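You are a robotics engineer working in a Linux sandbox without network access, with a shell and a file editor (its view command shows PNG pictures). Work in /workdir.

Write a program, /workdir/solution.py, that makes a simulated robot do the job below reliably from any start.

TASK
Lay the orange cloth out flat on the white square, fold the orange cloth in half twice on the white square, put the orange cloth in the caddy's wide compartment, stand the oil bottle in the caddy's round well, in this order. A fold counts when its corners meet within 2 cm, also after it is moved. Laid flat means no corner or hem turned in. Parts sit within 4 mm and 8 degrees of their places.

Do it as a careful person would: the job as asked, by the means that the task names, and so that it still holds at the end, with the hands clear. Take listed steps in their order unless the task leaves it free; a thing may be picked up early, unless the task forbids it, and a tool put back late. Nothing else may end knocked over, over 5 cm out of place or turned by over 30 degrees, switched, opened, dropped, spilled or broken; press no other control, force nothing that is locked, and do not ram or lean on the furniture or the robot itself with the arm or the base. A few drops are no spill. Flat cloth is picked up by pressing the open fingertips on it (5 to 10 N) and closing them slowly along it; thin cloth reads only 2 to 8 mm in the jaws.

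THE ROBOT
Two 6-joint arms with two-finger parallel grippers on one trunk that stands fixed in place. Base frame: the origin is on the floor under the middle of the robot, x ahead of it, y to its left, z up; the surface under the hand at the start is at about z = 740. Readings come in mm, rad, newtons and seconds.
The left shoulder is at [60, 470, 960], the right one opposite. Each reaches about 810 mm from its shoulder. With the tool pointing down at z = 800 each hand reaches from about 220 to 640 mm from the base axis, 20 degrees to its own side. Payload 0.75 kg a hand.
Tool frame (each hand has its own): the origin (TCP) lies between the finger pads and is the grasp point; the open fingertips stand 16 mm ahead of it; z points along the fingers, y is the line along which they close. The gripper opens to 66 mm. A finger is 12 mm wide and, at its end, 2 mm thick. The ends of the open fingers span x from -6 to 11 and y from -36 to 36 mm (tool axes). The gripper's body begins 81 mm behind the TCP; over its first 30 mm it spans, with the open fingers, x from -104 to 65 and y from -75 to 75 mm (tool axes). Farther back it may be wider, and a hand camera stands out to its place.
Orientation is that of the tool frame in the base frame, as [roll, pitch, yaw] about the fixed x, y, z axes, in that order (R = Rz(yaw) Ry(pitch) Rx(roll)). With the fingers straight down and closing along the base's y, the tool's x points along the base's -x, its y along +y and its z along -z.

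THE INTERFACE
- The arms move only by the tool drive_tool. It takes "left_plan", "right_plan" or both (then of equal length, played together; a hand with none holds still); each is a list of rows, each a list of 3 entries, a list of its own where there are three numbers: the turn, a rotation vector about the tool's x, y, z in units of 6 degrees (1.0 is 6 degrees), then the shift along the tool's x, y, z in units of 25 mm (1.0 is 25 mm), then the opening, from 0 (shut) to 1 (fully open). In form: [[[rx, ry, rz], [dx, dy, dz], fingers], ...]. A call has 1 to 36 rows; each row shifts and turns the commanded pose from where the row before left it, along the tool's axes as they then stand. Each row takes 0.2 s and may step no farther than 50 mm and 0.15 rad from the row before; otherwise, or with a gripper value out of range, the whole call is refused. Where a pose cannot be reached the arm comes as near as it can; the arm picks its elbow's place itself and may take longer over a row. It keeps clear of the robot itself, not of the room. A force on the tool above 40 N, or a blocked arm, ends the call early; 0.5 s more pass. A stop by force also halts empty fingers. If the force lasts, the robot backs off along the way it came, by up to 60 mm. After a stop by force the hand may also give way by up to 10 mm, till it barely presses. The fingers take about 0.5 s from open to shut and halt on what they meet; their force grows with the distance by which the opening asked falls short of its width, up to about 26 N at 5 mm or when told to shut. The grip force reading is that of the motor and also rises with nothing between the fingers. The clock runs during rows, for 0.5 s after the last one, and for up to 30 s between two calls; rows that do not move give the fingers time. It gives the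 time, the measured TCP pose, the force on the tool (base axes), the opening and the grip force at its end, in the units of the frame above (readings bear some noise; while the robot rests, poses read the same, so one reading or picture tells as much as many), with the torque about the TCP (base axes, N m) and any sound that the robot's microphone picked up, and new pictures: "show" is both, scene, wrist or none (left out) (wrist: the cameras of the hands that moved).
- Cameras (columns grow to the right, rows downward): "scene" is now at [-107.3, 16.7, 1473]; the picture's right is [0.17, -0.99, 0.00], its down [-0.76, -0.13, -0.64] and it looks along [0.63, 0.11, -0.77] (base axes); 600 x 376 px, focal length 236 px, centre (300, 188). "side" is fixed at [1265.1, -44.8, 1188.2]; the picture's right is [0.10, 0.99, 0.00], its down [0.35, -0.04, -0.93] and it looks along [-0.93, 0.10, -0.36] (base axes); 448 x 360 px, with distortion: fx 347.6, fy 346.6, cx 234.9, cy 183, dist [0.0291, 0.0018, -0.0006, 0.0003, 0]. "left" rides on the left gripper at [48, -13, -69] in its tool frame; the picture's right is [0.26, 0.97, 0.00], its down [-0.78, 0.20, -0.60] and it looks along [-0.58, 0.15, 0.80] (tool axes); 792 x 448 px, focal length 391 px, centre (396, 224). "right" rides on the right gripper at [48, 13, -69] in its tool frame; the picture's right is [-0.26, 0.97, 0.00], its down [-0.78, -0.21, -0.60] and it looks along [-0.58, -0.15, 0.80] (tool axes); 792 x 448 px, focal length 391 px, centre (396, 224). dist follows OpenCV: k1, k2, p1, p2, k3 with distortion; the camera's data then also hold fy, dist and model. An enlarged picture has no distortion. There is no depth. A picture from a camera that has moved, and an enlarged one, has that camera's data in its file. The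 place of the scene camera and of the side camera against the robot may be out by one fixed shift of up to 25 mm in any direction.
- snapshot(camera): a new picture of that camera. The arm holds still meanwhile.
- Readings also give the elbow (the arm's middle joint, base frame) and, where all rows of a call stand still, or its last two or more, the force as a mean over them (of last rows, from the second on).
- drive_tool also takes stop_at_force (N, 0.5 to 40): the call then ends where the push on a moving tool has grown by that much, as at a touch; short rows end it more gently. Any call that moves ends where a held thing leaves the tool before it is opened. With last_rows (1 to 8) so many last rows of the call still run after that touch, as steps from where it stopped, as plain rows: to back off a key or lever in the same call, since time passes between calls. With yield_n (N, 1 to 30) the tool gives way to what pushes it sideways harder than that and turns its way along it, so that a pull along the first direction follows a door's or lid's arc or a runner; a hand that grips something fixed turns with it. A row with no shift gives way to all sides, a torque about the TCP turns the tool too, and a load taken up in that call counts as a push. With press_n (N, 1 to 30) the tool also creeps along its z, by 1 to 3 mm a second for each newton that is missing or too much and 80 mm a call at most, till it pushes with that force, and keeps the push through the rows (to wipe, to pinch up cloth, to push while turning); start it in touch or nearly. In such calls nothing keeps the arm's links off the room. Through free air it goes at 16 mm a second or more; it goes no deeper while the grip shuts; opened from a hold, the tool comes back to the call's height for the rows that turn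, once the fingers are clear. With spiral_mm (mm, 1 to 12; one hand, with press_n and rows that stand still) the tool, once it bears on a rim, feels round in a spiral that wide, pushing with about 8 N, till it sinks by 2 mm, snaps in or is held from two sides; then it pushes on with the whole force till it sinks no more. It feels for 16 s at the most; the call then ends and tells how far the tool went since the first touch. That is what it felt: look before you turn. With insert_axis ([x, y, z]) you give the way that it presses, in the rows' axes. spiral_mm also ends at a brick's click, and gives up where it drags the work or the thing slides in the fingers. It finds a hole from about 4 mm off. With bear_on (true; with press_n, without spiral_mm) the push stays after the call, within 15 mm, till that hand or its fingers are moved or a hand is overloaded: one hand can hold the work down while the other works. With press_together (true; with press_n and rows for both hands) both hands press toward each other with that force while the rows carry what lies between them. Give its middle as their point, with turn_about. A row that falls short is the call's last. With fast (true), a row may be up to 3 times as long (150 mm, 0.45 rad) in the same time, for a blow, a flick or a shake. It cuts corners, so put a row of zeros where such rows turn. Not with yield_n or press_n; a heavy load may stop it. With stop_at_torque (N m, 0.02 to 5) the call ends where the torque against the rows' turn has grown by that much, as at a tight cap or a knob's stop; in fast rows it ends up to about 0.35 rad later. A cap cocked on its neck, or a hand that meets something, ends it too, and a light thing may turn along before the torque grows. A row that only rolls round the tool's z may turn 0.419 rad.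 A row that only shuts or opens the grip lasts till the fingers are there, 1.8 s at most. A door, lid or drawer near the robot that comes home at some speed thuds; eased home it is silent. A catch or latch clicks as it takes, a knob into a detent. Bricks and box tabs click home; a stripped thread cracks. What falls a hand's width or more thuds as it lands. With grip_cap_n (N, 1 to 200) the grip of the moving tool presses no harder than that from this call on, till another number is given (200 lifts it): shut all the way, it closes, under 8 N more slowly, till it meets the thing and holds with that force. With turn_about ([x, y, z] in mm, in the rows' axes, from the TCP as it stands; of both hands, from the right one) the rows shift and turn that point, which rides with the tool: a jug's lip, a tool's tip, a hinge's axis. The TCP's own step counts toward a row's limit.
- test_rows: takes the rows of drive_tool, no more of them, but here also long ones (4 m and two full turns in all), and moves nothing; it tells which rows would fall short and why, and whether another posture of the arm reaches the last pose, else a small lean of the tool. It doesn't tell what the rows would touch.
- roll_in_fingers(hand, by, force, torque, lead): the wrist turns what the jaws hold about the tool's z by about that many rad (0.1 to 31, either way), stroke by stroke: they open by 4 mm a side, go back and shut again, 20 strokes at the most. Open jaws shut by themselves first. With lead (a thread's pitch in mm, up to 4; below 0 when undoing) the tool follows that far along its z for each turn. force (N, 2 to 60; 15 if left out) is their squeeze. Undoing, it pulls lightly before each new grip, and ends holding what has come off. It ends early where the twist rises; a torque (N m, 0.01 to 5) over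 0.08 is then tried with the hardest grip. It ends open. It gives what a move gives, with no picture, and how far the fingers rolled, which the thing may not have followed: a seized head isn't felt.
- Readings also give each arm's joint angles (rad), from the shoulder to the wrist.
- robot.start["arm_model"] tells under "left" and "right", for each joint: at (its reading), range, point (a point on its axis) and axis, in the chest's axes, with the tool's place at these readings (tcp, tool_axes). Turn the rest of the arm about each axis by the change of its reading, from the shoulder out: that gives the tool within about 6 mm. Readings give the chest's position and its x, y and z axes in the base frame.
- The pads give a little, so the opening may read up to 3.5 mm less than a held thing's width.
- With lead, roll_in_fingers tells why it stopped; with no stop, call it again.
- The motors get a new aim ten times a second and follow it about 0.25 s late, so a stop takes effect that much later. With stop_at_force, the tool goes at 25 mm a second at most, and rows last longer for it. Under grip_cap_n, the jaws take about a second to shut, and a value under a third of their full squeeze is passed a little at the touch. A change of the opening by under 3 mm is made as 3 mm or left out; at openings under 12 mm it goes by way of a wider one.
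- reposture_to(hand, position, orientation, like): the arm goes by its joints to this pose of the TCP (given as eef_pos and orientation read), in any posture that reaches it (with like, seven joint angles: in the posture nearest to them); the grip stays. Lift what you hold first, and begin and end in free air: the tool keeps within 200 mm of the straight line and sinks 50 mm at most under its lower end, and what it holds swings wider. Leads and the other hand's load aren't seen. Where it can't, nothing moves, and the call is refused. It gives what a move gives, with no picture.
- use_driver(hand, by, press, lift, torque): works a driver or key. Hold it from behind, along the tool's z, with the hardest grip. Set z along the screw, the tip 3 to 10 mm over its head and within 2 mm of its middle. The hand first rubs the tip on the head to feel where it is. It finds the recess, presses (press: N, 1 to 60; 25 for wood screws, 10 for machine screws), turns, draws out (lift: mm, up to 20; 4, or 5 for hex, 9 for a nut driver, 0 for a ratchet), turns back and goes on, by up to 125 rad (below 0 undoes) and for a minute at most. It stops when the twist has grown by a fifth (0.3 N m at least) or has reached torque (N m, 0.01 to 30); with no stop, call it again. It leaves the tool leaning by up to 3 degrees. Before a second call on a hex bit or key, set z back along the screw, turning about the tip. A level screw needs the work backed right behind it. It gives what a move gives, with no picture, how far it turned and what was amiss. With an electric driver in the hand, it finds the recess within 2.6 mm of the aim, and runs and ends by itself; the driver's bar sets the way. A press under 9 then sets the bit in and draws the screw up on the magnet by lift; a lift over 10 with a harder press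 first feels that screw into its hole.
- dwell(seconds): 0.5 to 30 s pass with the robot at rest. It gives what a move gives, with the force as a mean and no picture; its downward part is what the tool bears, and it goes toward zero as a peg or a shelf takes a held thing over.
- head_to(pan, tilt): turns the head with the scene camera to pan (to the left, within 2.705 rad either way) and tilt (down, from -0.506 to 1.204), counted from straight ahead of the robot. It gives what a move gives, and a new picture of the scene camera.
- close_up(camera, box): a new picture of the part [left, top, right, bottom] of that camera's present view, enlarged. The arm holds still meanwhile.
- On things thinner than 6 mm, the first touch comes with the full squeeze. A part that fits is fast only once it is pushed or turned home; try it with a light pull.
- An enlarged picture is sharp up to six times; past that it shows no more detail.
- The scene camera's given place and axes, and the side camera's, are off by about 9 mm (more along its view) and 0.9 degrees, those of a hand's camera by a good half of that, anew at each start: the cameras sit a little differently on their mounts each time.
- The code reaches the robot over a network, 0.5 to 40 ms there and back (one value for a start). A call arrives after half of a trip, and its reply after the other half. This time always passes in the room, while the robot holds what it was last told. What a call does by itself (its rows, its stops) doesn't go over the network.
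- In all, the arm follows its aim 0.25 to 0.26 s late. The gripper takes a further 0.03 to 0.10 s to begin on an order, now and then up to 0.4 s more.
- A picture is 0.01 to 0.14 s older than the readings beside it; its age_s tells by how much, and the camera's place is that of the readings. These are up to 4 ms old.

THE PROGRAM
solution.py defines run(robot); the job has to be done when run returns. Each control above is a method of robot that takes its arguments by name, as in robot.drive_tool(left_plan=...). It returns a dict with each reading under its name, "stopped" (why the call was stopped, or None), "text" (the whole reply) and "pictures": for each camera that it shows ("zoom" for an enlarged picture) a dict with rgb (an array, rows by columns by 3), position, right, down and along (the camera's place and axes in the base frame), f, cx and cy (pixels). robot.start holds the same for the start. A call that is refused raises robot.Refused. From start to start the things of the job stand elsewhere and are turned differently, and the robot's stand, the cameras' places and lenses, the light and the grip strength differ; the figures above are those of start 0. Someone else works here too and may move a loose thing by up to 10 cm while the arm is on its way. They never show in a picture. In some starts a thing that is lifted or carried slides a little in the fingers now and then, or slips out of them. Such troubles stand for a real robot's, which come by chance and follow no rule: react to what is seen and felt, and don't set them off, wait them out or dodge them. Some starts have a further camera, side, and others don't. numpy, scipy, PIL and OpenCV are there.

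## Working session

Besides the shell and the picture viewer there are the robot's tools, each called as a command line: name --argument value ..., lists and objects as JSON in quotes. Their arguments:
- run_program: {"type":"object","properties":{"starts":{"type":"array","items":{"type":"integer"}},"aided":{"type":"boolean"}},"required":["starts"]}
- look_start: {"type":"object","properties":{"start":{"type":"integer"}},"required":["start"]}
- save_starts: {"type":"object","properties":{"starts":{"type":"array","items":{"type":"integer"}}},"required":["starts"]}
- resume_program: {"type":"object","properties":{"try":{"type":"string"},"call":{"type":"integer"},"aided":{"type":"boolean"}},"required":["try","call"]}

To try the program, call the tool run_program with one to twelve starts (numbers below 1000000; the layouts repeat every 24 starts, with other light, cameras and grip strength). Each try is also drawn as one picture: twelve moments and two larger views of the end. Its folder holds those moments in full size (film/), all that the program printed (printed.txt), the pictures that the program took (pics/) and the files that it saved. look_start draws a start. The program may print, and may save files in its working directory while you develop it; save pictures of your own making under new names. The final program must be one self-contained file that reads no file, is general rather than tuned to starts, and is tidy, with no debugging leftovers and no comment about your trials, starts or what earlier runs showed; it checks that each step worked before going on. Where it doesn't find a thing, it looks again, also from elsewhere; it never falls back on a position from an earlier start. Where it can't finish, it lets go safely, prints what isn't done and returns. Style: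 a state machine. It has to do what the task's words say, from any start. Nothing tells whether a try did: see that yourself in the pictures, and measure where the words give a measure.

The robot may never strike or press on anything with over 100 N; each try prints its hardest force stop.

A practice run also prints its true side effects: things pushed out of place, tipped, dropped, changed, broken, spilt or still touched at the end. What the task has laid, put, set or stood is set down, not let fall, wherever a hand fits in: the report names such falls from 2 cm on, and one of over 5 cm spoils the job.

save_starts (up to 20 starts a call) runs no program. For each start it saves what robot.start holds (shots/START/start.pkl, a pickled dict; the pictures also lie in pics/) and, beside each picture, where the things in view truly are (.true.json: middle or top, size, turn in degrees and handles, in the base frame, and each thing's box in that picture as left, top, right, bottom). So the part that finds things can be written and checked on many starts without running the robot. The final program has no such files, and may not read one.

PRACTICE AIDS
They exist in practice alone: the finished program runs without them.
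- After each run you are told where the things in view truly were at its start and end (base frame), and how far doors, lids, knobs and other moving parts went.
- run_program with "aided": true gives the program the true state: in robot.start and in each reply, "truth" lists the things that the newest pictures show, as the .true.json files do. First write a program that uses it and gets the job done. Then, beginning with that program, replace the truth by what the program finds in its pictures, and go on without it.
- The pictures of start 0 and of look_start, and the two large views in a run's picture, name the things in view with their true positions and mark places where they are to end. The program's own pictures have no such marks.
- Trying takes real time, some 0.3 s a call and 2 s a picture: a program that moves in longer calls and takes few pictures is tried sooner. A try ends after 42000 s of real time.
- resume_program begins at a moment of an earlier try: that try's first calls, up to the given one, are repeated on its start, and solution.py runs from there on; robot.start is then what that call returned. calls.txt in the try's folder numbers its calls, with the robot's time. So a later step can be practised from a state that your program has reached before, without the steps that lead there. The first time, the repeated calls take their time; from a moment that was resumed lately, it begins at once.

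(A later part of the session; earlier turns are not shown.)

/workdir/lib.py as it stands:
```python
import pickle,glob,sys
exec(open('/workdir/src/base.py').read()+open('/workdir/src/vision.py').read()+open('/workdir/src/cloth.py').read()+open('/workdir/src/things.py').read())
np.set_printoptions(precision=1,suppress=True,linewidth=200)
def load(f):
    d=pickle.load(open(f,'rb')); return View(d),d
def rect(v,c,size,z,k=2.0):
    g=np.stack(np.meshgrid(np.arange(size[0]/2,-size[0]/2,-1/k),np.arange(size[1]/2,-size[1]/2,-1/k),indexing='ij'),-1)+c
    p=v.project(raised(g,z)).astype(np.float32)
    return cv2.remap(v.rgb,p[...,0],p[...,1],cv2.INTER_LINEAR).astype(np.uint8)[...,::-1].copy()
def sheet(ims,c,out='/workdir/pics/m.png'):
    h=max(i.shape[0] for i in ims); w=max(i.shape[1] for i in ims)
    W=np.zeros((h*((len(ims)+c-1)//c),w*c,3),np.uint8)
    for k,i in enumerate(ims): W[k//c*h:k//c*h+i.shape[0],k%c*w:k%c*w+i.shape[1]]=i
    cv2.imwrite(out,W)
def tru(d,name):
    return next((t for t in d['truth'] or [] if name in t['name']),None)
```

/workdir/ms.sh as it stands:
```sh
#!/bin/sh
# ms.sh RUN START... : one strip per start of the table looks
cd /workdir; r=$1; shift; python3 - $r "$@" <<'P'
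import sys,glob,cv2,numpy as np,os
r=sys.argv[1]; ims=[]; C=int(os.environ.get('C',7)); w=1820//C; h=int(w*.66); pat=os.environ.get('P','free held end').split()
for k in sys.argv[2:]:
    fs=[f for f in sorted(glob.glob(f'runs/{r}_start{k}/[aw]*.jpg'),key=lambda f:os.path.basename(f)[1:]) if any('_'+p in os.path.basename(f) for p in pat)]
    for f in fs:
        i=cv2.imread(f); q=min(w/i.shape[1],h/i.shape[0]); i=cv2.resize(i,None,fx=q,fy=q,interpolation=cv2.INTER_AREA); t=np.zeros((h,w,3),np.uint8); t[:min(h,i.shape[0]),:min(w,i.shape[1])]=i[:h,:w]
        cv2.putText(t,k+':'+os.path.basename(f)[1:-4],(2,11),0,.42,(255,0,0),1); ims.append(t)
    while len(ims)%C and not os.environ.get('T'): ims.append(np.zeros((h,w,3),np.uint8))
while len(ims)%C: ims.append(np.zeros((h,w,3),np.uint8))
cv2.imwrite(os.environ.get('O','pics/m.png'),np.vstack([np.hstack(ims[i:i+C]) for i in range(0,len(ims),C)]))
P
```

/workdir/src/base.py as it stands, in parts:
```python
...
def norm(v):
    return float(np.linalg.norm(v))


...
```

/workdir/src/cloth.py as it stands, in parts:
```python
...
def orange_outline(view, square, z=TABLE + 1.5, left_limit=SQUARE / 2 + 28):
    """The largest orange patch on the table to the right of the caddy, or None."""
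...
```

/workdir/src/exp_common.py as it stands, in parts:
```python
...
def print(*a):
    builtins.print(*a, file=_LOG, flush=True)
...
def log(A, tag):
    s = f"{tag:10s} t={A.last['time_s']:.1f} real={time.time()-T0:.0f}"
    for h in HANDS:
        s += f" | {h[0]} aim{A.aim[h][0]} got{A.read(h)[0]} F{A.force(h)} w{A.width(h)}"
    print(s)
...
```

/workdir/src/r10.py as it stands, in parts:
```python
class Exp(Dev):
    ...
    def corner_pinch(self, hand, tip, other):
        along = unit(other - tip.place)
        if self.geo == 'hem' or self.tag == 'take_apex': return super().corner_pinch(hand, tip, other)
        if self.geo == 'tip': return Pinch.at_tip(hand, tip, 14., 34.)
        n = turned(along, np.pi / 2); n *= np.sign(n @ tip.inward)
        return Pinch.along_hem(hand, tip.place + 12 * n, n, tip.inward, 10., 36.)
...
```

View /workdir/pics/m.png

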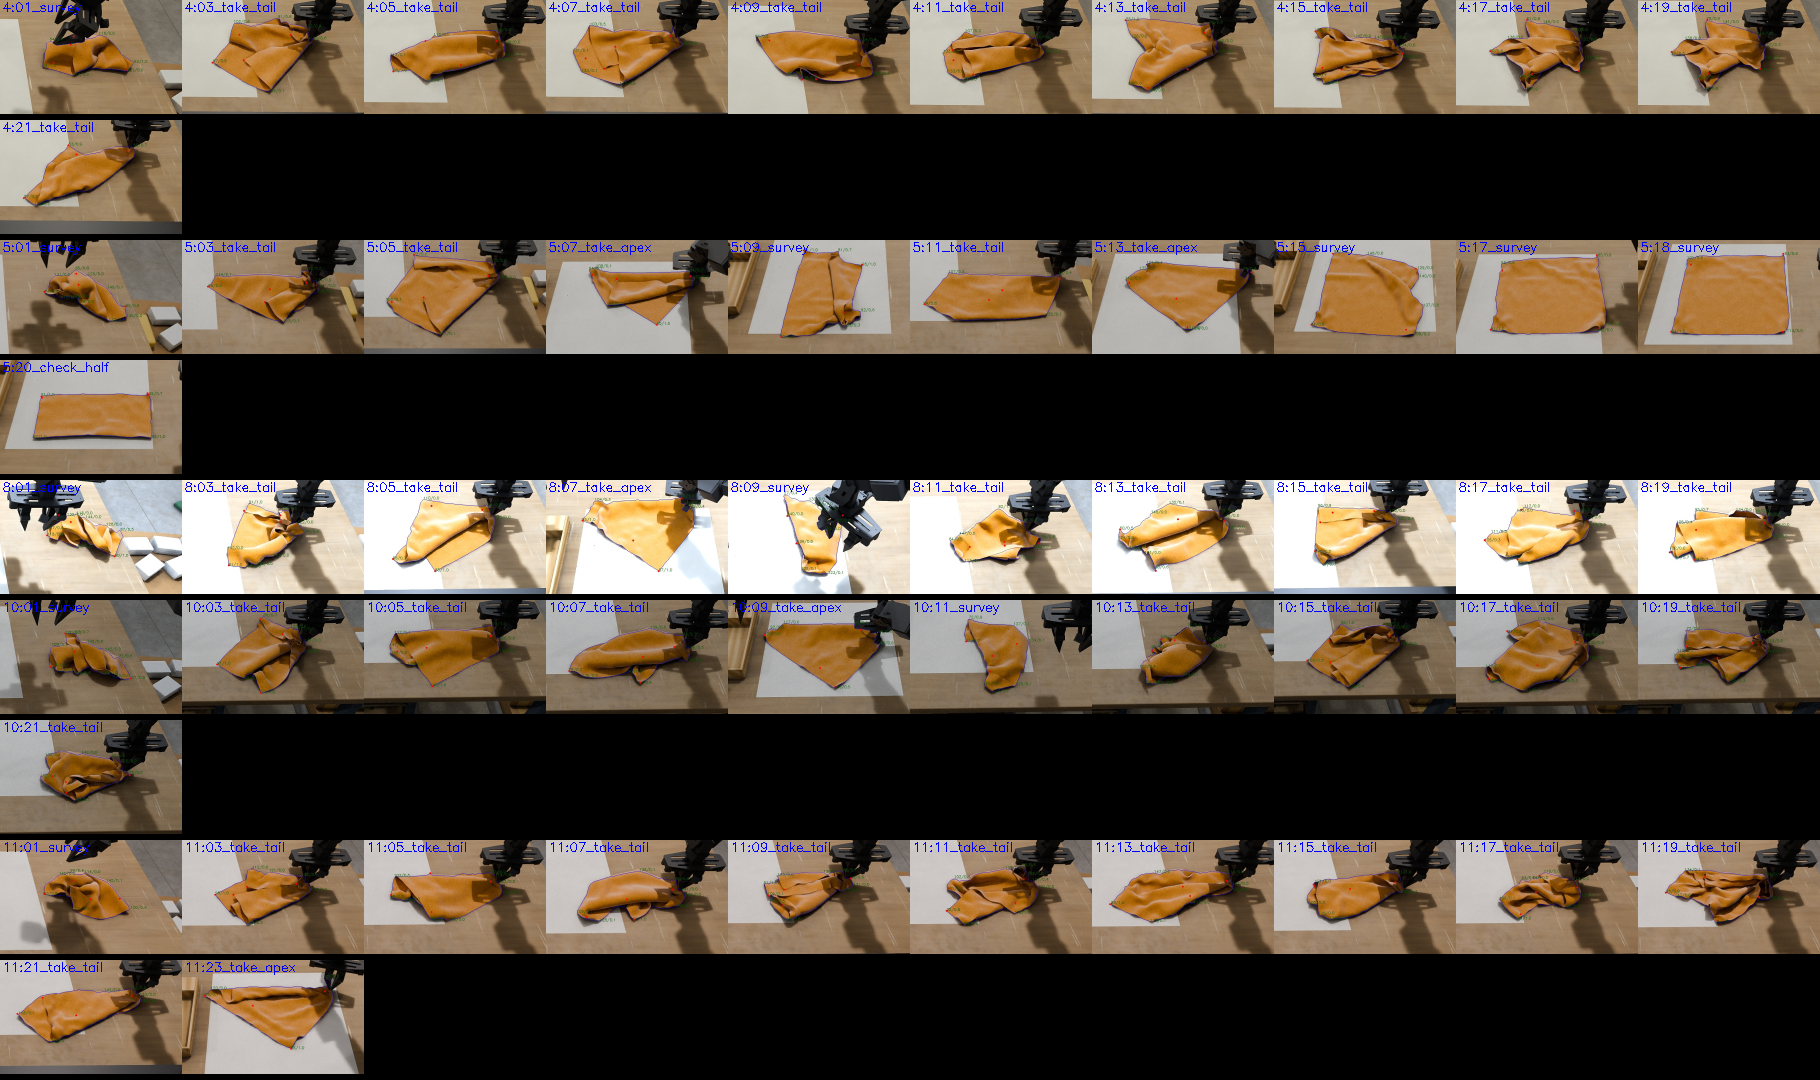

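```bash
cd /workdir; cat > an14.py <<'E'
from lib import *
import re,os
R=sys.argv[1]
for d0 in sorted(glob.glob(f'runs/{R}_start*')):
    fs=sorted(glob.glob(d0+'/v*.pkl')); L=open(d0+'/log.txt').read().split('## ')
    tips=[b for b in L if b.startswith('take_tip')]
    k=0
    for a,b in zip(fs,fs[1:]+[None]):
        if 'take_tip' not in a: continue
        blk=tips[k]; k+=1
        if not b or 'take_tail' not in b: continue
        v,d=load(a); v2,d2=load(b); o=orange_outline(v2,d2['square'])
        if not d['truth'] or not d2['truth']: continue
        dn=re.findall(r'down .*r at\[([^\]]*)\]',blk); sh=re.findall(r'shut .*r at\[([^\]]*)\].* w([\d.]+) off',blk)
        p=np.array(dn[-1].split(),float); q=np.array(sh[-1][0].split(),float)
        C=np.array(d['truth']['own_corners'])+np.r_[d['dS'],0]; C2=np.array(d2['truth']['own_corners'])+np.r_[d['dS'],0]
        dd=np.linalg.norm(C[:,:2]-p[:2],axis=1); i=dd.argmin()
        an=d2['hands']['right'][0]; r=np.linalg.norm(o.points-an[:2],axis=1)
        print(a[9:-13],'n',len(dn),'mid->corner %3.0f z%3.0f w %s->%s'%(dd[i],C[i,2]-740,sh[-1][1],d2['hands']['right'][2]),'after: anchor->corners',np.roll(np.linalg.norm(C2-an,axis=1),-i).astype(int),'len %.0f'%r.max(), 'STOP' if 'STOP' in blk else '')
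E
python3 an14.py 015; grep -h STOP runs/015_start*/log.txt | sed 's/[0-9.]\+ mm and.*//; s/row [0-9]*//g' | cut -c1-170| sort | uniq -c | sort -rn | head -20
```

```text
start0/v02 n 1 mid->corner  25 z  1 w 3.6->2.1 after: anchor->corners [ 29 251 249 198] len 293 
start0/v04 n 1 mid->corner  41 z  2 w 2.7->2.7 after: anchor->corners [ 60 300 335 117] len 335 
start0/v18 n 2 mid->corner  40 z  1 w 1.9->0.0 after: anchor->corners [247 301 547 544] len 566 STOP
start0/v20 n 1 mid->corner  35 z  1 w 0.4->0.0 after: anchor->corners [247 301 550 549] len 568 STOP
start1/v02 n 1 mid->corner  25 z  1 w 2.2->2.1 after: anchor->corners [ 47 186 301 116] len 299 
start1/v04 n 1 mid->corner  32 z  5 w 2.9->2.2 after: anchor->corners [ 20 280 371 150] len 370 
start1/v12 n 2 mid->corner  19 z 21 w 5.0->4.3 after: anchor->corners [ 27 238 345 121] len 345 
start1/v16 n 1 mid->corner  36 z  1 w 0.6->0.6 after: anchor->corners [340 284 447 593] len 599 
start1/v18 n 1 mid->corner  37 z  1 w 0.3->0.2 after: anchor->corners [346 284 447 594] len 600 
start10/v02 n 1 mid->corner  25 z  1 w 3.8->3.5 after: anchor->corners [ 61 223 266 137] len 265 
start10/v04 n 1 mid->corner  31 z  1 w 2.1->2.1 after: anchor->corners [ 16 204 289 254] len 311 
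start10/v06 n 1 mid->corner  13 z  1 w 2.4->2.1 after: anchor->corners [ 45 128 339 189] len 338 
start10/v12 n 1 mid->corner  34 z  1 w 1.8->1.8 after: anchor->corners [ 91 160 235 126] len 226 
start10/v14 n 1 mid->corner  29 z 22 w 8.4->4.9 after: anchor->corners [ 16 222 277 193] len 274 
start10/v16 n 1 mid->corner  29 z 10 w 2.1->1.8 after: anchor->corners [165  25 222 307] len 307 
start10/v18 n 1 mid->corner  38 z  1 w 3.8->3.1 after: anchor->corners [ 33 164 260 231] len 261 
start10/v20 n 1 mid->corner   8 z 41 w 2.4->2.4 after: anchor->corners [167 198 188  40] len 233 
start11/v02 n 1 mid->corner  30 z  1 w 4.0->2.6 after: anchor->corners [ 26 225 272 176] len 270 
start11/v04 n 1 mid->corner  19 z 15 w 2.5->2.5 after: anchor->corners [229  16 186 313] len 316 
start11/v06 n 1 mid->corner  25 z  1 w 3.0->2.6 after: anchor->corners [ 17 153 301 182] len 306 
start11/v08 n 1 mid->corner  42 z 28 w 3.0->3.0 after: anchor->corners [ 33 246 218 192] len 247 
start11/v10 n 1 mid->corner  14 z  4 w 5.6->2.0 after: anchor->corners [ 94 278 240  14] len 277 
start11/v12 n 1 mid->corner  29 z  1 w 2.8->2.5 after: anchor->corners [ 13 135 364 147] len 362 
start11/v14 n 1 mid->corner  33 z  1 w 2.4->2.4 after: anchor->corners [ 20 152 251 253] len 282 
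start11/v16 n 1 mid->corner  40 z  1 w 4.1->3.8 after: anchor->corners [ 95  25 211 124] len 237 
start11/v18 n 1 mid->corner  57 z  1 w 7.0->1.9 after: anchor->corners [ 66 188 306 221] len 305 
start11/v20 n 1 mid->corner  31 z  1 w 1.6->1.4 after: anchor->corners [ 19 204 368 280] len 362 
start13/v02 n 1 mid->corner  23 z  1 w 4.3->3.0 after: anchor->corners [ 32 213 289 128] len 289 
start13/v04 n 1 mid->corner  30 z  2 w 2.6->2.6 after: anchor->corners [ 18 158 295 194] len 308 
start13/v06 n 1 mid->corner  12 z  1 w 4.0->2.6 after: anchor->corners [ 22 165 187 226] len 243 
start13/v08 n 1 mid->corner  42 z  1 w 4.0->3.3 after: anchor->corners [ 36 125 273 231] len 270 
start13/v10 n 1 mid->corner  33 z 12 w 3.3->3.0 after: anchor->corners [ 18 234 319 247] len 322 
start13/v12 n 1 mid->corner  30 z 21 w 2.0->2.0 after: anchor->corners [ 25 205 293 112] len 297 
start13/v14 n 1 mid->corner  36 z  1 w 3.0->2.6 after: anchor->corners [ 36 202 275 235] len 275 
start13/v16 n 1 mid->corner  31 z  1 w 2.3->2.3 after: anchor->corners [ 18 176 332 148] len 330 
start15/v02 n 1 mid->corner  24 z  1 w 3.0->2.7 after: anchor->corners [ 29 238 316 203] len 316 
start15/v04 n 1 mid->corner  32 z  1 w 3.4->3.4 after: anchor->corners [ 15 266 338  81] len 337 
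start15/v10 n 1 mid->corner  33 z  1 w 2.7->2.3 after: anchor->corners [ 23 168 319 237] len 328 STOP
start15/v12 n 1 mid->corner  60 z 17 w 2.7->2.7 after: anchor->corners [ 53 198 320 145] len 317 STOP
start15/v14 n 1 mid->corner  30 z 16 w 3.4->3.0 after: anchor->corners [ 16 217 354 160] len 353 STOP
start15/v18 n 1 mid->corner  14 z  9 w 0.4->0.8 after: anchor->corners [480 422 496 518] len 396 STOP
start15/v20 n 1 mid->corner  91 z  3 w 4.2->3.8 after: anchor->corners [149  96 142 299] len 445 STOP
start18/v02 n 1 mid->corner   4 z  1 w 1.9->1.9 after: anchor->corners [ 57 219 273 226] len 272 
start18/v04 n 1 mid->corner  32 z  3 w 5.0->3.8 after: anchor->corners [ 21 280 354 104] len 353 
start18/v08 n 1 mid->corner  50 z  4 w 2.2->2.2 after: anchor->corners [267  84 174 251] len 266 
start18/v10 n 2 mid->corner  39 z  1 w 1.7->1.7 after: anchor->corners [243 309 101  77] len 331 
start18/v14 n 1 mid->corner  41 z  3 w 4.1->2.6 after: anchor->corners [ 23  97 143 269] len 269 
start18/v16 n 1 mid->corner  34 z 35 w 2.6->2.6 after: anchor->corners [ 31 189 335 110] len 335 
start18/v20 n 1 mid->corner  41 z  1 w 2.4->2.4 after: anchor->corners [ 21 186 396 254] len 394 
start2/v02 n 2 mid->corner  30 z  1 w 1.9->1.9 after: anchor->corners [ 26 170 372 118] len 370 
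start20/v02 n 1 mid->corner  20 z  1 w 2.7->2.5 after: anchor->corners [236  46 234 320] len 327 
start20/v04 n 1 mid->corner  26 z 30 w 2.1->2.1 after: anchor->corners [ 20 222 332 186] len 335 
start20/v10 n 2 mid->corner  34 z  1 w 1.9->1.7 after: anchor->corners [ 41 223  96  66] len 228 
start20/v12 n 1 mid->corner  38 z  1 w 2.1->2.1 after: anchor->corners [ 39 179 302 220] len 303 
start20/v14 n 2 mid->corner  37 z  9 w 2.1->2.1 after: anchor->corners [  6 240 349 226] len 347 
start4/v02 n 1 mid->corner  13 z  1 w 2.4->2.2 after: anchor->corners [ 56 215 301 205] len 300 
start4/v04 n 1 mid->corner  33 z  1 w 1.8->1.8 after: anchor->corners [ 14 214 324 148] len 324 
start4/v06 n 1 mid->corner  33 z  1 w 3.6->3.4 after: anchor->corners [ 15 184 275 241] len 304 
start4/v08 n 1 mid->corner  24 z  1 w 2.2->2.0 after: anchor->corners [ 41 165 260 202] len 300 
start4/v10 n 1 mid->corner  15 z  1 w 2.8->2.6 after: anchor->corners [ 44 223 248 245] len 278 
start4/v12 n 1 mid->corner  20 z  1 w 2.4->2.4 after: anchor->corners [ 39 266 260 134] len 295 
start4/v14 n 1 mid->corner  42 z  3 w 4.2->3.6 after: anchor->corners [ 38 183 223 228] len 256 
start4/v16 n 1 mid->corner  11 z  1 w 4.0->3.6 after: anchor->corners [ 93 176 208 265] len 263 
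start4/v18 n 1 mid->corner  29 z  7 w 0.8->0.8 after: anchor->corners [262  90 175 213] len 260 
start4/v20 n 1 mid->corner  27 z  7 w 4.4->4.0 after: anchor->corners [ 13 159 359 179] len 357 
start5/v02 n 1 mid->corner  25 z  4 w 4.2->3.8 after: anchor->corners [ 22 121 294 164] len 293 
start5/v04 n 1 mid->corner  33 z  1 w 3.0->2.8 after: anchor->corners [ 25 246 332 252] len 345 
start5/v10 n 1 mid->corner  31 z 13 w 1.8->1.8 after: anchor->corners [ 22 219 386 162] len 386 
start8/v02 n 1 mid->corner  25 z  1 w 6.3->3.0 after: anchor->corners [ 43  48 242 143] len 242 
start8/v04 n 1 mid->corner  30 z  1 w 2.6->2.6 after: anchor->corners [ 27 174 332 262] len 332 
start8/v10 n 1 mid->corner  60 z  1 w 6.6->4.0 after: anchor->corners [ 56  77  85 179] len 221 STOP
start8/v12 n 1 mid->corner  30 z 11 w 4.3->3.6 after: anchor->corners [ 18 272 305 124] len 310 STOP
start8/v14 n 1 mid->corner  22 z 30 w 5.0->4.6 after: anchor->corners [ 37 158 262 203] len 269 STOP
start8/v16 n 1 mid->corner  20 z 10 w 6.6->2.3 after: anchor->corners [ 37 176 294 248] len 293 STOP
start8/v18 n 1 mid->corner  29 z  1 w 2.6->2.6 after: anchor->corners [ 15 210 302 252] len 301 STOP
     46   STOP drive_tool None ['left hand out of reach, approached as far as the arm can:  (: joint 6 at its end (1 is at the shoulder); short by 
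      7   STOP drive_tool None ['left hand out of reach, approached as far as the arm can:  (: the arm would meet the other arm; short by 
      5   STOP drive_tool None ['right hand out of reach, approached as far as the arm can:  (: the arm would meet the other arm; short by 
      4   STOP drive_tool stopped in  (right hand): the force on the tool passed its limit at 40 N (the readings are from after the stop) (hand on the other arm); the commanded p
      1   STOP drive_tool stopped in  (right hand): the held thing left the tool; the commanded pose is now the measured one []
      1   STOP drive_tool None ['left hand out of reach, approached as far as the arm can:  (: joint 2 at its end (1 is at the shoulder); short by 
```

```bash
cd /workdir; cat src/r4.py; grep -n "def pinch" -A32 runs/007_start0/solution.py | head -90
```

```text
def TC(J): return np.array(J.t['own_corners']) + np.r_[J.dS, 0]
def true_tips(J, o):
    out = {}
    for k, c in enumerate(TC(J)):
        t = min(o.tips, key=lambda t: norm(t.place - c[:2]))
        if norm(t.place - c[:2]) < 14 and c[2] < 752 and t.angle < 2.0: out[k] = t
    return out
def lanes(J, away):
    S = J.square
    if away: end = np.clip(S[0] + 150, 625, 715); return np.array([max(end - 400, 255), S[1]]), np.array([end, S[1]])
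    end = np.clip(S[0] - 150, 265, 335); return np.array([min(end + 400, 695), S[1]]), np.array([end, S[1]])
def sheet(J, span, away, fine):
    start, end = lanes(J, away); print('SHEET away', away, start, end, span)
    J.spread(start, span, 285); J.note('spread'); J.snap('spread', raised(start, 900), 220)
    if not J.holding(HANDS): print('LOST')
    J.lay_sheet(start, end, span, 285); J.note('laid')
    if fine and J.var % 3: J.unpinch()
    else: J.release(HANDS)
def try_pair(J, o):
    T = true_tips(J, o); best = None
    for k in T:
        if (k + 1) % 4 in T:
            a, b = sorted((T[k], T[(k + 1) % 4]), key=lambda t: -t.place[1]); d = norm(a.place - b.place)
            along = unit(b.place - a.place); n = turned(along, np.pi / 2); n *= np.sign(n @ (o.middle - a.place))
            fine = d > 285 and a.inward @ along > .5 and b.inward @ along < -.5
            P = [Pinch.on_hem('left', a.place, along, n), Pinch.on_hem('right', b.place, -along, n)] if fine and J.var % 2 else [Pinch.at_tip('left', a), Pinch.at_tip('right', b)]
            if all(p.stance for p in P) and d > 200 and along[1] < -.2:
                v = a.cornerness + b.cornerness + fine - sum(p.tilt for p in P) * .5
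                if best is None or v > best[0]: best = (v, P, fine, cross2(along, n) < 0, d)
    if not best or best[0] < 1.2 and J.area < .7: return False
    v, P, fine, away, d = best; print('PAIR', fine, 'hem' if fine and J.var % 2 else 'tip', d, [p.middle for p in P], [p.tilt for p in P])
    J.pics = fine
    if J.pinch(P):
        sheet(J, (norm(P[0].hold() - P[1].hold()) + 8) if fine else 255, away, fine)
    else: print('MISS'); J.release(HANDS)
    J.pics = False
    return True

def run(robot):
    J = begin(robot); A = J.arms; S = J.square; print('var', J.var % 2, J.var % 3)
    anchor = None; tries = 0
    while A.last['time_s'] < 165:
        if anchor is None:
            o = J.look('free'); J.area = o.area / 9e4
            if o.area > .4 * 9e4 and try_pair(J, o): continue
            T = true_tips(J, o)
            c = [(t.cornerness * norm(t.place - o.middle) + 200 * (t in T.values()) + np.random.rand() * 30, p) for t in o.tips for p in [Pinch.at_tip('right', t, *((13, 30) if t in T.values() else (20, 36)))] if p.stance and p.tilt < .6]
            if not c: c = [(0, Pinch('right', o.middle, np.array([0, 1.]), 40))]
            v, p = max(c, key=lambda x: x[0] - 30 * x[1].tilt); print('ONE', v > 200, p.middle, p.tilt)
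            if not J.pinch([p]): print('MISS'); J.release(['right']); continue
            spot = np.array([400, min(S[1] + 140, 170)])
            J.hang(spot); J.note('hang', ['right']); J.snap('hang', raised(spot, 950), 230)
            J.shake(['right'], np.array([0, -60, -50.])); J.note('shaken', ['right']); J.snap('shaken', raised(spot, 950), 230)
            if not J.holding(['right']): print('LOST'); J.release(['right']); continue
            tip = A.pose('right')[0]; C = TC(J); L = tip[2] - C[:, 2].min(); d = np.linalg.norm(C - tip, axis=1); print('L', L, d)
            J.lay_kite(spot, max(L, 280)); J.note('kite', ['right'])
            if d.min() < 45 and L > 350: anchor = int(np.argmin(d)); tries = 0
            else: J.release(['right'])
            continue
        o = J.look('held', ['left']); T = true_tips(J, o); a = A.pose('right')[0][:2]; tries += 1
        nb = [p for k in T if (k - anchor) % 2 for p in [Pinch.at_tip('left', T[k])] if p.stance and norm(p.middle - a) > 200]
        if nb:
            p = min(nb, key=lambda p: p.tilt); print('B', p.middle, p.tilt)
            if J.pinch([p]):
                sheet(J, 255, S[0] < 480, False); anchor = None
            else: print('MISS'); J.release(['left'])
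        elif tries > 3:
            J.release(['right']); anchor = None
        else:
            far = np.argmax(np.linalg.norm(o.points - a, axis=1)); opts = []
            for w in (1, -1):
                i = far + w * (30, 50)[(J.var // 6 + tries) % 2]; N = len(o.points); t = unit(o.points[(i + 8) % N] - o.points[(i - 8) % N]); n = turned(t, np.pi / 2); q = o.points[i % N]
                p = Pinch('left', q + 12 * n, n, 30)
                if p.stance: opts.append((norm(q - a) + 30 * np.random.rand(), p))
            if not opts: J.release(['right']); anchor = None; continue
            p = max(opts, key=lambda x: x[0])[1]; span = norm(p.hold() - a) + 6; print('Q', (J.var // 6 + tries) % 2, p.middle, p.tilt, span)
            if not J.pinch([p]): print('MISS'); J.release(['left']); continue
            yc = min(S[1] + 165, 170) - span / 2; start, end = np.array([270, yc]), np.array([600, yc])
            J.spread(start + [130, 0], span, 250); J.note('spread'); J.snap('tri', raised(start + [130, 0], 900), 240)
            J.shake(HANDS, np.array([70, 0, -30.])); J.snap('trishaken', raised(start + [130, 0], 900), 240); J.note('shaken')
            J.lay_sheet(start, end, span, 235); J.note('laid'); J.release(['left'])
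            if not J.holding(['right']): print('LOST'); J.release(['right']); anchor = None
    J.release(HANDS)
    J.look('end')
671:    def pinch(self, pinches, press=4.0):
672-        """Presses the open fingertips on the cloth and shuts them. True if every hand then holds some."""
673-        arms = self.arms
674-        touch = {p.hand: p.touch() for p in pinches}
675-        arms.move({p.hand: [(touch[p.hand] + 110 * UP, p.axes, p.opening), (touch[p.hand] + 12 * UP,)] for p in pinches})
676-        down = self.touch_down(touch, press)
677-        self.note('down', touch, True)
678-        for _ in range(3):
679-            tracks = {}
680-            for p in pinches:
681-                start = max(arms.width(p.hand), 0.0)
682-                widths = (*np.linspace(start, 13.0, 4)[1:], 0.0, 0.0) if start > 16 else (0.0,) * 5
683-                tracks[p.hand] = [(down[p.hand] + raised(p.line, 0) * (p.opening - width) / 2, p.axes, width)
684-                                  for width in widths]
685-            if arms.play(tracks):
686-                break
687-        self.note('shut', touch, True)
688-        return self.holding(touch)
689-
690-    def holding(self, hands):
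691-        return all(self.arms.width(hand) > 0.5 for hand in hands)
692-
693-    def release(self, hands, opening=30.0):
694-        arms = self.arms
695-        arms.move({hand: [(None, None, opening), (None,), (arms.aim(hand)[0] + 50 * UP,)] for hand in hands}, speed=120)
696-
697-    def shake(self, hands, stroke, times=2):
698-        arms = self.arms
699-        rest = {hand: arms.aim(hand) for hand in hands}
700-        arms.play({hand: [(tip + k * stroke, axes, 0.0) for k in (1, 0) * times + (0, 0)]
701-                   for hand, (tip, axes) in rest.items()}, fast=True)
702-
703-    @staticmethod
```

```bash
cd /workdir; cat > an15.py <<'E'
from lib import *
for d0 in sorted(glob.glob(f'runs/007_start*')):
    fs=sorted(glob.glob(d0+'/v*.pkl'))
    for i,a in enumerate(fs):
        if '_hang' not in a: continue
        s=a[9:-9]
        for f in fs[i:i+3]:
            v,d=load(f)
            if not d['truth']: s+=' none'; continue
            C=np.array(d['truth']['own_corners'])+np.r_[d['dS'],0]; an=d['hands']['right'][0]
            if f==a: k=np.linalg.norm(C-an,axis=1).argmin()
            if 'free' in f or 'end' in f: s+=' | released %.0f'%np.linalg.norm(C[k]-C[(k+2)%4]); continue
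            s+=' | %s %s'%(f.split('_')[-1][:-4],np.roll(np.linalg.norm(C-an,axis=1),-k).astype(int))
        print(s,'w',d['hands']['right'][2])
E
python3 an15.py; P="hang shaken" C=14 T=1 ./ms.sh 007 0 1 2 4 5 8 9 10 11 13 15 23; grep -n "def hang" -A28 runs/007_start0/solution.py | head -60
```

```text
start0/v02 | hang [ 10 276 401 276] | shaken [ 10 273 403 280] | held [ 14 201 385 150] w 2.7
start0/v10 | hang [ 58 119 209 242] | shaken [ 58 118 201 243] | released 183 w 65.9
start0/v13 | hang [ 10 281 413 292] | shaken [ 10 281 412 289] | held [ 13 223 402 211] w 1.5
start0/v21 | hang [  5 274 391 273] | shaken [  7 273 392 271] | released 408 w 65.9
start1/v02 | hang [ 41 271 353 221] | shaken [ 42 268 355 221] | released 344 w 65.9
start1/v05 | hang [ 31 302 390 239] | shaken [ 31 304 394 242] | held [ 32 203 361 239] w 1.4
start1/v13 | hang [  6 296 393 264] | shaken [  6 298 394 265] | held [  7 216 357 163] w 2.2
start10/v02 | hang [  9 259 395 271] | shaken [  9 261 397 269] | held [ 11 202 370  99] w 2.4
start11/v02 | hang [  2 307 411 252] | shaken [  3 305 413 253] | held [  4 282 391 256] w 2.2
start11/v16 | hang [ 95 228 370 290] | shaken [ 87 219 365 290] | released 401 w 66.0
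start11/v19 | hang [  3 272 407 275] | shaken [  3 274 409 275] | held [  5 185 403 166] w 2.3
start13/v02 | hang [ 45 254 363 240] | shaken [ 45 256 365 239] | released 312 w 65.7
start13/v05 | hang [ 10 261 398 264] | shaken [ 10 262 399 267] | held [  7 277 393 253] w 2.6
start13/v13 | hang [ 14 258 359 202] | shaken [ 14 259 359 204] | released 369 w 65.7
start13/v16 | hang [ 16 284 381 280] | shaken [ 16 287 382 280] | held [ 14 272 377 286] w 2.0
start15/v02 | hang [ 22 292 399 253] | shaken [ 22 292 398 254] | held [ 20 226 358 246] w 2.3
start15/v16 | hang [ 20 289 404 263] | shaken [ 19 288 406 264] | held [ 18 284 363 239] w 1.9
start15/v24 | hang [ 79 286 237 290] | shaken [ 81 288 240 292] | released 243 w 66.1
start2/v02 | hang [  7 301 403 250] | shaken [  6 294 402 255] | held [  4 196 393 181] w 1.6
start2/v10 | hang [ 33 276 380 235] | shaken [ 34 276 381 236] | held [ 25 242 361 136] w 2.2
start23/v03 | hang [623 632 795 696] | shaken [625 634 797 697] | released 237 w 66.1
start23/v06 | hang [ 52 302 374 222] | shaken [ 55 304 374 223] | released 307 w 66.1
start23/v10 | hang [243 262 245 317] | shaken [244 262 244 317] | released 175 w 66.1
start23/v16 | hang [ 13 272 392 270] | shaken [ 12 272 391 272] | held [ 14 222 362  94] w 2.7
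start4/v02 | hang [ 36 219 326 220] | shaken [ 34 220 322 221] | released 274 w 65.6
start4/v05 | hang [  4 270 384 257] | shaken [  5 265 399 262] | held [  5 277 396 259] w 2.4
start4/v23 | hang [ 10 303 399 263] | shaken [  9 302 400 264] | held [ 11 144 386 153] w 0.6
start5/v02 | hang [ 15 290 404 276] | shaken [ 15 291 406 277] | held [ 17 287 364 273] w 1.5
start5/v07 | hang [ 14 255 367 245] | shaken [ 14 256 368 246] | held [ 13 251 363 236] w 2.8
start5/v15 | hang [  9 215 355 244] | shaken [  9 219 354 243] | held [  6 225 330 244] w 4.0
start8/v02 | hang [  5 275 351 195] | shaken [  6 274 351 200] | released 280 w 65.7
start8/v05 | hang [130 228 235 152] | shaken [137 231 236 153] | released 178 w 66.0
start8/v08 | hang [ 10 296 383 244] | shaken [  9 298 386 247] | held [ 10 220 360 242] w 2.3
start8/v16 | hang [  6 260 415 289] | shaken [  6 266 418 291] | held [  8 176 410 189] w 2.0
start9/v02 | hang [  7 300 412 274] | shaken [  6 298 412 273] | held [  4 294 312 214] w 1.5
start9/v12 | hang [494 584 694 564] | shaken [492 582 691 563] | released 322 w 66.1
708:    def hang(self, spot):
709-        arms = self.arms
710-        tip, _ = arms.aim("right")
711-        arms.move({"right": [(tip + 100 * UP,), (raised((tip[:2] + spot) / 2, TABLE + 380), attitude()),
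712-                             (raised(spot, TABLE + 470), attitude())]})
713-
714-    def lay_kite(self, spot, length):
715-        arms = self.arms
716-        travel = min(length + 130, spot[1] - self.square[1] + 520)
717-        arms.move({"right": [(raised(spot - [0, gone], TABLE + height), attitude())
718-                             for gone, height in [(0, length + 20)] + self.trail(length, travel)]}, speed=200)
719-
720-    def spread(self, start, span, length):
721-        """Lifts the cloth by both hands and stretches it along y, over start."""
722-        arms = self.arms
723-        tips = {hand: arms.pose(hand)[0][:2] for hand in HANDS}
724-        middle, line = (tips["left"] + tips["right"]) / 2, tips["left"] - tips["right"]
725-        paths = {}
726-        for hand in HANDS:
727-            axes = arms.aim(hand)[1]
728-            yaw = bearing(axes[:2, 1]) - np.pi / 2
729-            paths[hand] = [(raised(tips[hand], TABLE + 50),)]
730-            for share in (0.33, 0.66, 1.0):
731-                across = heading(bearing(line) + share * wrapped(np.pi / 2 - bearing(line)))
732-                half = (norm(line) + share * (span - norm(line))) / 2
733-                place = middle + share * (start - middle) + SIDE[hand] * half * across
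734-                paths[hand].append((raised(place, TABLE + 50 + min(1.0, 1.3 * share) * length),
735-                                    attitude((1 - share) * wrapped(yaw))))
736-        arms.move(paths)
```

View /workdir/pics/m.png

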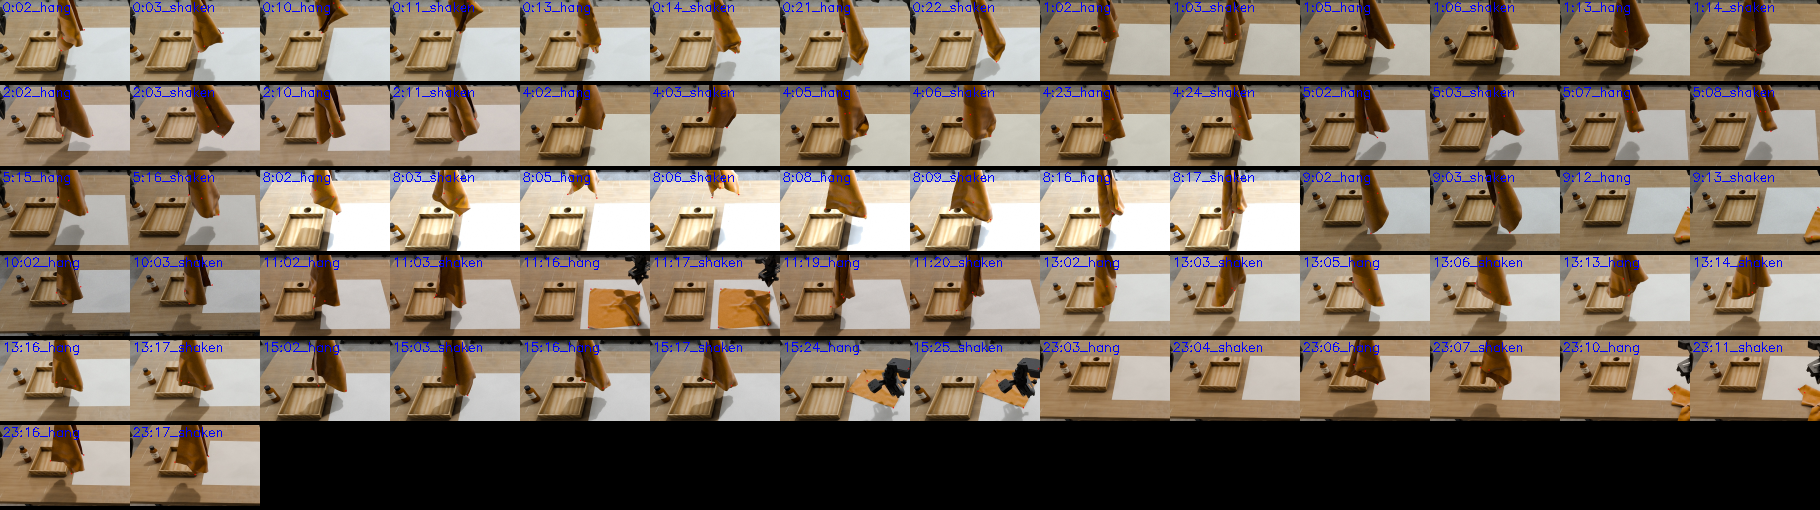

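```bash
cd /workdir; python3 - <<'E'
from lib import *
import os
ims=[]
for s in (0,1,2,5,8,10,11,13,15,18,20):
    fs=sorted(glob.glob(f'runs/015_start{s}/a*.jpg'))
    for i,f in enumerate(fs):
        if 'take_apex' in f:
            row=fs[i-2:i+4]
            for g in row+[None]*(6-len(row)):
                t=np.zeros((110,152,3),np.uint8)
                if g:
                    im=cv2.imread(g); q=min(152/im.shape[1],110/im.shape[0]); im=cv2.resize(im,None,fx=q,fy=q,interpolation=cv2.INTER_AREA); t[:im.shape[0],:im.shape[1]]=im[:110,:152]
                    cv2.putText(t,f'{s}:'+os.path.basename(g)[1:-4],(2,10),0,.35,(255,0,0),1)
                ims.append(t)
sheet(ims,12)
E
sed -n '/## survey 82/,$p' runs/015_start2/log.txt | cut -c1-260
```

```text
## survey 82.3
LOOK survey area 0.95 [[593, -128, 741], [341, -80, 741], [317, 200, 742], [582, 175, 742]] 0.92 {'top_z': 766.0}
   sheet sides [285.6 299.9 298.6 316.3] gaps [39.3  6.  14.2 13.8] wav [20.   1.9  9.9 13.8] yaw -0.09 mid [-92.1 -23.8] corner [0.8 0.9 0.  1. ]
## take_hem 87.6
down     t=92.8 real=785 | l at[579.2 133.  743.8] lag[ 0.9 -1.2  4.9] F[-9.3  5.2  8.5] w35.2 off[ 0.9 -1.2  0.4] | r at[ 568.9 -104.4  743.1] lag[2.9 0.5 3.9] F[-4.  -2.   3.5] w36.8 off[ 2.9  0.5 -0.6]
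shut     t=94.8 real=823 | l at[564.6 133.2 743.9] lag[4.2 0.1 5.1] F[17.  -8.   0.3] w2.6 off[-13.8  -1.    0.6] | r at[ 552.2 -105.2  743.4] lag[ 4.2 -1.2  4.2] F[18.1  9.7  0.5] w3.2 off[-13.8  -0.3  -0.3]
   LAY away True [('left', np.float64(-1.51), np.float64(0.32), 0.11, 36.0), ('right', np.float64(1.52), np.float64(0.36), 0.0, 36.0)]
LOOK hang None [[268, -110, 1062], [240, -93, 813], [256, 206, 815], [274, 182, 1077]] 0.15 {'top_z': 1077.0}
hang     t=98.3 real=874 | l at[ 262.8  153.1 1061.8] lag[ 0.5 -1.2 -1.2] F[ 6.2 -9.6  4.3] w2.6 | r at[ 263.2  -87.9 1062.8] lag[ 0.8 -0.5 -0.2] F[ 6.8 14.2  5.6] w3.2
laid     t=101.7 real=914 | l at[652.7 153.6 750.9] lag[ 0.3 -0.7  0.4] F[-15.7   5.5   4.3] w2.6 | r at[649.9 -86.1 753.4] lag[-2.4  1.3  0.9] F[-14.7  -6.8   5.1] w2.2
updown   t=103.2 real=931 | l at[655.3 152.9 746.6] lag[ 3.  -1.5  2.9] F[19.6 -8.2 -3.6] w2.6 | r at[651.9 -85.7 746.4] lag[-0.4  1.7  2.3] F[-10.   -3.7   3.3] w2.2
## survey 106.0
LOOK survey area 0.98 [[695, -113, 741], [414, -108, 743], [405, 203, 742], [671, 194, 741]] 0.95 {'top_z': 755.0}
   sheet sides [292.1 287.3 290.1 327.8] gaps [10.7  0.8 11.7 12.2] wav [ 4.4  2.6 15.4  5.4] yaw 0.00 mid [  1.8 -12.7] corner [1.  0.8 0.  1. ]
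## tug 108.9
dragdown t=112.3 real=994 | l at[428.7 194.2 740.6] lag[ 0.9 -0.9  4.6] F[-4.8  3.6 12. ] w15.7 | r at[429.  -91.1 740.5] lag[-2.3  1.6  4.5] F[-2.3 -3.6 11.1] w15.4
dragged  t=113.6 real=1017 | l at[402.5 165.3 740.8] lag[6.5 0.8 4.8] F[ 8.6 -6.4  1.9] w15.7 | r at[400.4 -95.6 741. ] lag[ 4.4 -0.1  5. ] F[10.4 10.2 -2.4] w15.4
## survey 114.7
LOOK survey area 0.98 [[681, -117, 741], [389, -112, 743], [379, 180, 742], [647, 193, 741]] 0.95 {'top_z': 756.0}
   sheet sides [299.4 313.6 282.3 304.8] gaps [ 8.3  0.9 22.2  7.2] wav [ 1.8  3.2 21.1  5.1] yaw 0.02 mid [-18.6 -19. ] corner [1. 1. 0. 1.]
## fold_once 117.1
down     t=122.2 real=1076 | l at[526.9 183.3 740.2] lag[ 1.4 -0.3  4.2] F[-9.7  5.3 10.7] w39.7 off[ 1.4 -0.3 -0.3] | r at[530.9 -93.8 741.3] lag[1.3 1.2 3.7] F[7.8 5.6 7.3] w38.7 off[ 1.3  1.2 -0.8]
shut     t=129.4 real=1208 | l at[528.  180.9 740.4] lag[ 2.5 -2.6  4.4] F[-3.9  2.2  8.3] w2.2 off[ 2.5 -2.6 -0.1] | r at[531.7 -92.7 741.4] lag[2.1 2.3 3.8] F[-2.3 -1.1  4.7] w2.9 off[ 2.1  2.3 -0.7]
LOOK hang None [[620, -115, 771], [594, -107, 775], [618, 196, 774], [649, 189, 796]] 0.12 {'top_z': 919.0}
hang     t=131.9 real=1251 | l at[606.9 181.7 903.9] lag[-1.  -0.7 -3.1] F[ 21.5 -12.1   1. ] w2.2 | r at[606.2 -91.5 902.2] lag[-1.8  0.9 -4.8] F[ 8.7  6.3 -3.3] w2.6
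laid     t=134.3 real=1290 | l at[378.7 180.4 746.3] lag[ 0.8 -2.   0.3] F[ 8.5 -6.7 -4.1] w2.2 | r at[378.4 -90.  748. ] lag[0.4 2.3 2. ] F[ 8.8 10.4 -3.3] w3.2
## check_half 140.8
LOOK check_half area 0.49 [[513, -119, 741], [505, -117, 741], [511, 199, 743], [503, 195, 746]] 0.51 {'top_z': 755.0}
   sheet sides [143.6 314.6 139.5 309.9] gaps [0.  5.  7.2 0. ] wav [1.7 2.9 1.1 3. ] yaw -0.00 mid [-101.4  -18.5] corner [1. 1. 1. 1.]
## fold_twice 144.2
down     t=148.5 real=1406 | l at[511.   35.  743.2] lag[ 0.8 -5.4  5.5] F[-7.2  6.9  9.2] w44.2 off[ 0.8 -5.4  1. ] | r at[390.1  46.  747.6] lag[0.8 0.4 5.8] F[ -4.6 -10.5   8. ] w44.2 off[0.8 0.4 1.3]
shut     t=155.9 real=1563 | l at[511.2  33.2 743.5] lag[ 1.1 -7.2  5.8] F[-9.3  8.8  7.6] w4.2 off[ 1.1 -7.2  1.3] | r at[394.3  46.6 747.5] lag[5.  0.9 5.7] F[ 0.5 -2.   3. ] w2.6 off[5.  0.9 1.2]
LOOK hang None [[621, 98, 773], [606, 90, 770], [604, 88, 769], [569, 97, 798]] 0.09 {'top_z': 923.0}
hang     t=160.8 real=1615 | l at[590.7  76.1 907.7] lag[-0.3 -3.3  2.7] F[-14.2  12.9  -2.1] w3.8 | r at[592.2 -39.8 903.9] lag[ 1.3 -0.4 -1.1] F[-17.5  -8.8   1.3] w2.6
laid     t=163.6 real=1644 | l at[381.7  77.8 746.8] lag[ 0.7 -1.5 -0.9] F[  9.2 -13.4  -4.3] w3.8 | r at[382.1 -37.3 753.2] lag[1.1 2.  1.5] F[ 7.   6.2 -5.8] w3.2
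## check_quarter 165.5
LOOK check_quarter area 0.27 [[511, 100, 742], [510, 93, 742], [509, 90, 741], [464, 104, 743]] 0.26 {'top_z': 770.0}
   sheet sides [162.1 151.3 160.3 147.2] gaps [ 5.8  0.   8.1 13. ] wav [0.9 7.5 6.3 2.4] yaw 0.13 mid [-110.5  -38.1] corner [1.  0.8 1.  0. ]
## stow_cloth 169.7
down     t=177.2 real=1694 | l at[484.   75.9 742.4] lag[ 0.5 -2.5  6.4] F[-7.7  7.2 11.2] w48.6 off[ 0.5 -2.5  1.9]
shut     t=179.1 real=1717 | l at[478.5  63.1 743.1] lag[10.8  4.1  7.1] F[ 4.3 -0.1  7.6] w4.5 off[ -4.9 -15.3   2.6]
LOOK hang None [[472, 49, 787], [473, 48, 784], [506, 86, 741], [469, 101, 743]] 0.25 {'top_z': 813.0}
hang     t=180.2 real=1730 | l at[458.7  47.2 793.8] lag[ 0.5 -0.2 -6.2] F[ 2.2 -2.4 -6. ] w4.2
LOOK hang None [[444, 13, 955], [444, 12, 952], [507, 86, 741], [463, 101, 741]] 0.17 {'top_z': 984.0}
hang     t=182.2 real=1747 | l at[429.9  12.  961.8] lag[ 0.1 -0.5 -3.2] F[ 10.1 -13.4   0.1] w4.2
LOOK hang None [[572, 430, 747], [573, 429, 747], [488, 228, 741], [447, 279, 746]] 0.35 {'top_z': 793.0}
hang     t=187.3 real=1784 | l at[556.1 428.7 752.1] lag[ 0.4  0.6 -1.9] F[-11.3   0.7   3. ] w4.2
updown   t=188.3 real=1790 | l at[560.7 427.6 747.7] lag[ 5.  -0.5  4.7] F[-3.8  0.7  9.2] w4.2 | r at[ 361.6 -190.9  900.6] lag[ 2.6 -0.9  0.6] F[-3.  -2.2  0.9] w44.2
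## check_stowed 190.9
LOOK stowed None [[584, 463, 747], [577, 447, 747], [488, 228, 741], [443, 279, 744]] 0.36 {'top_z': 793.0}
END None 194.0
```

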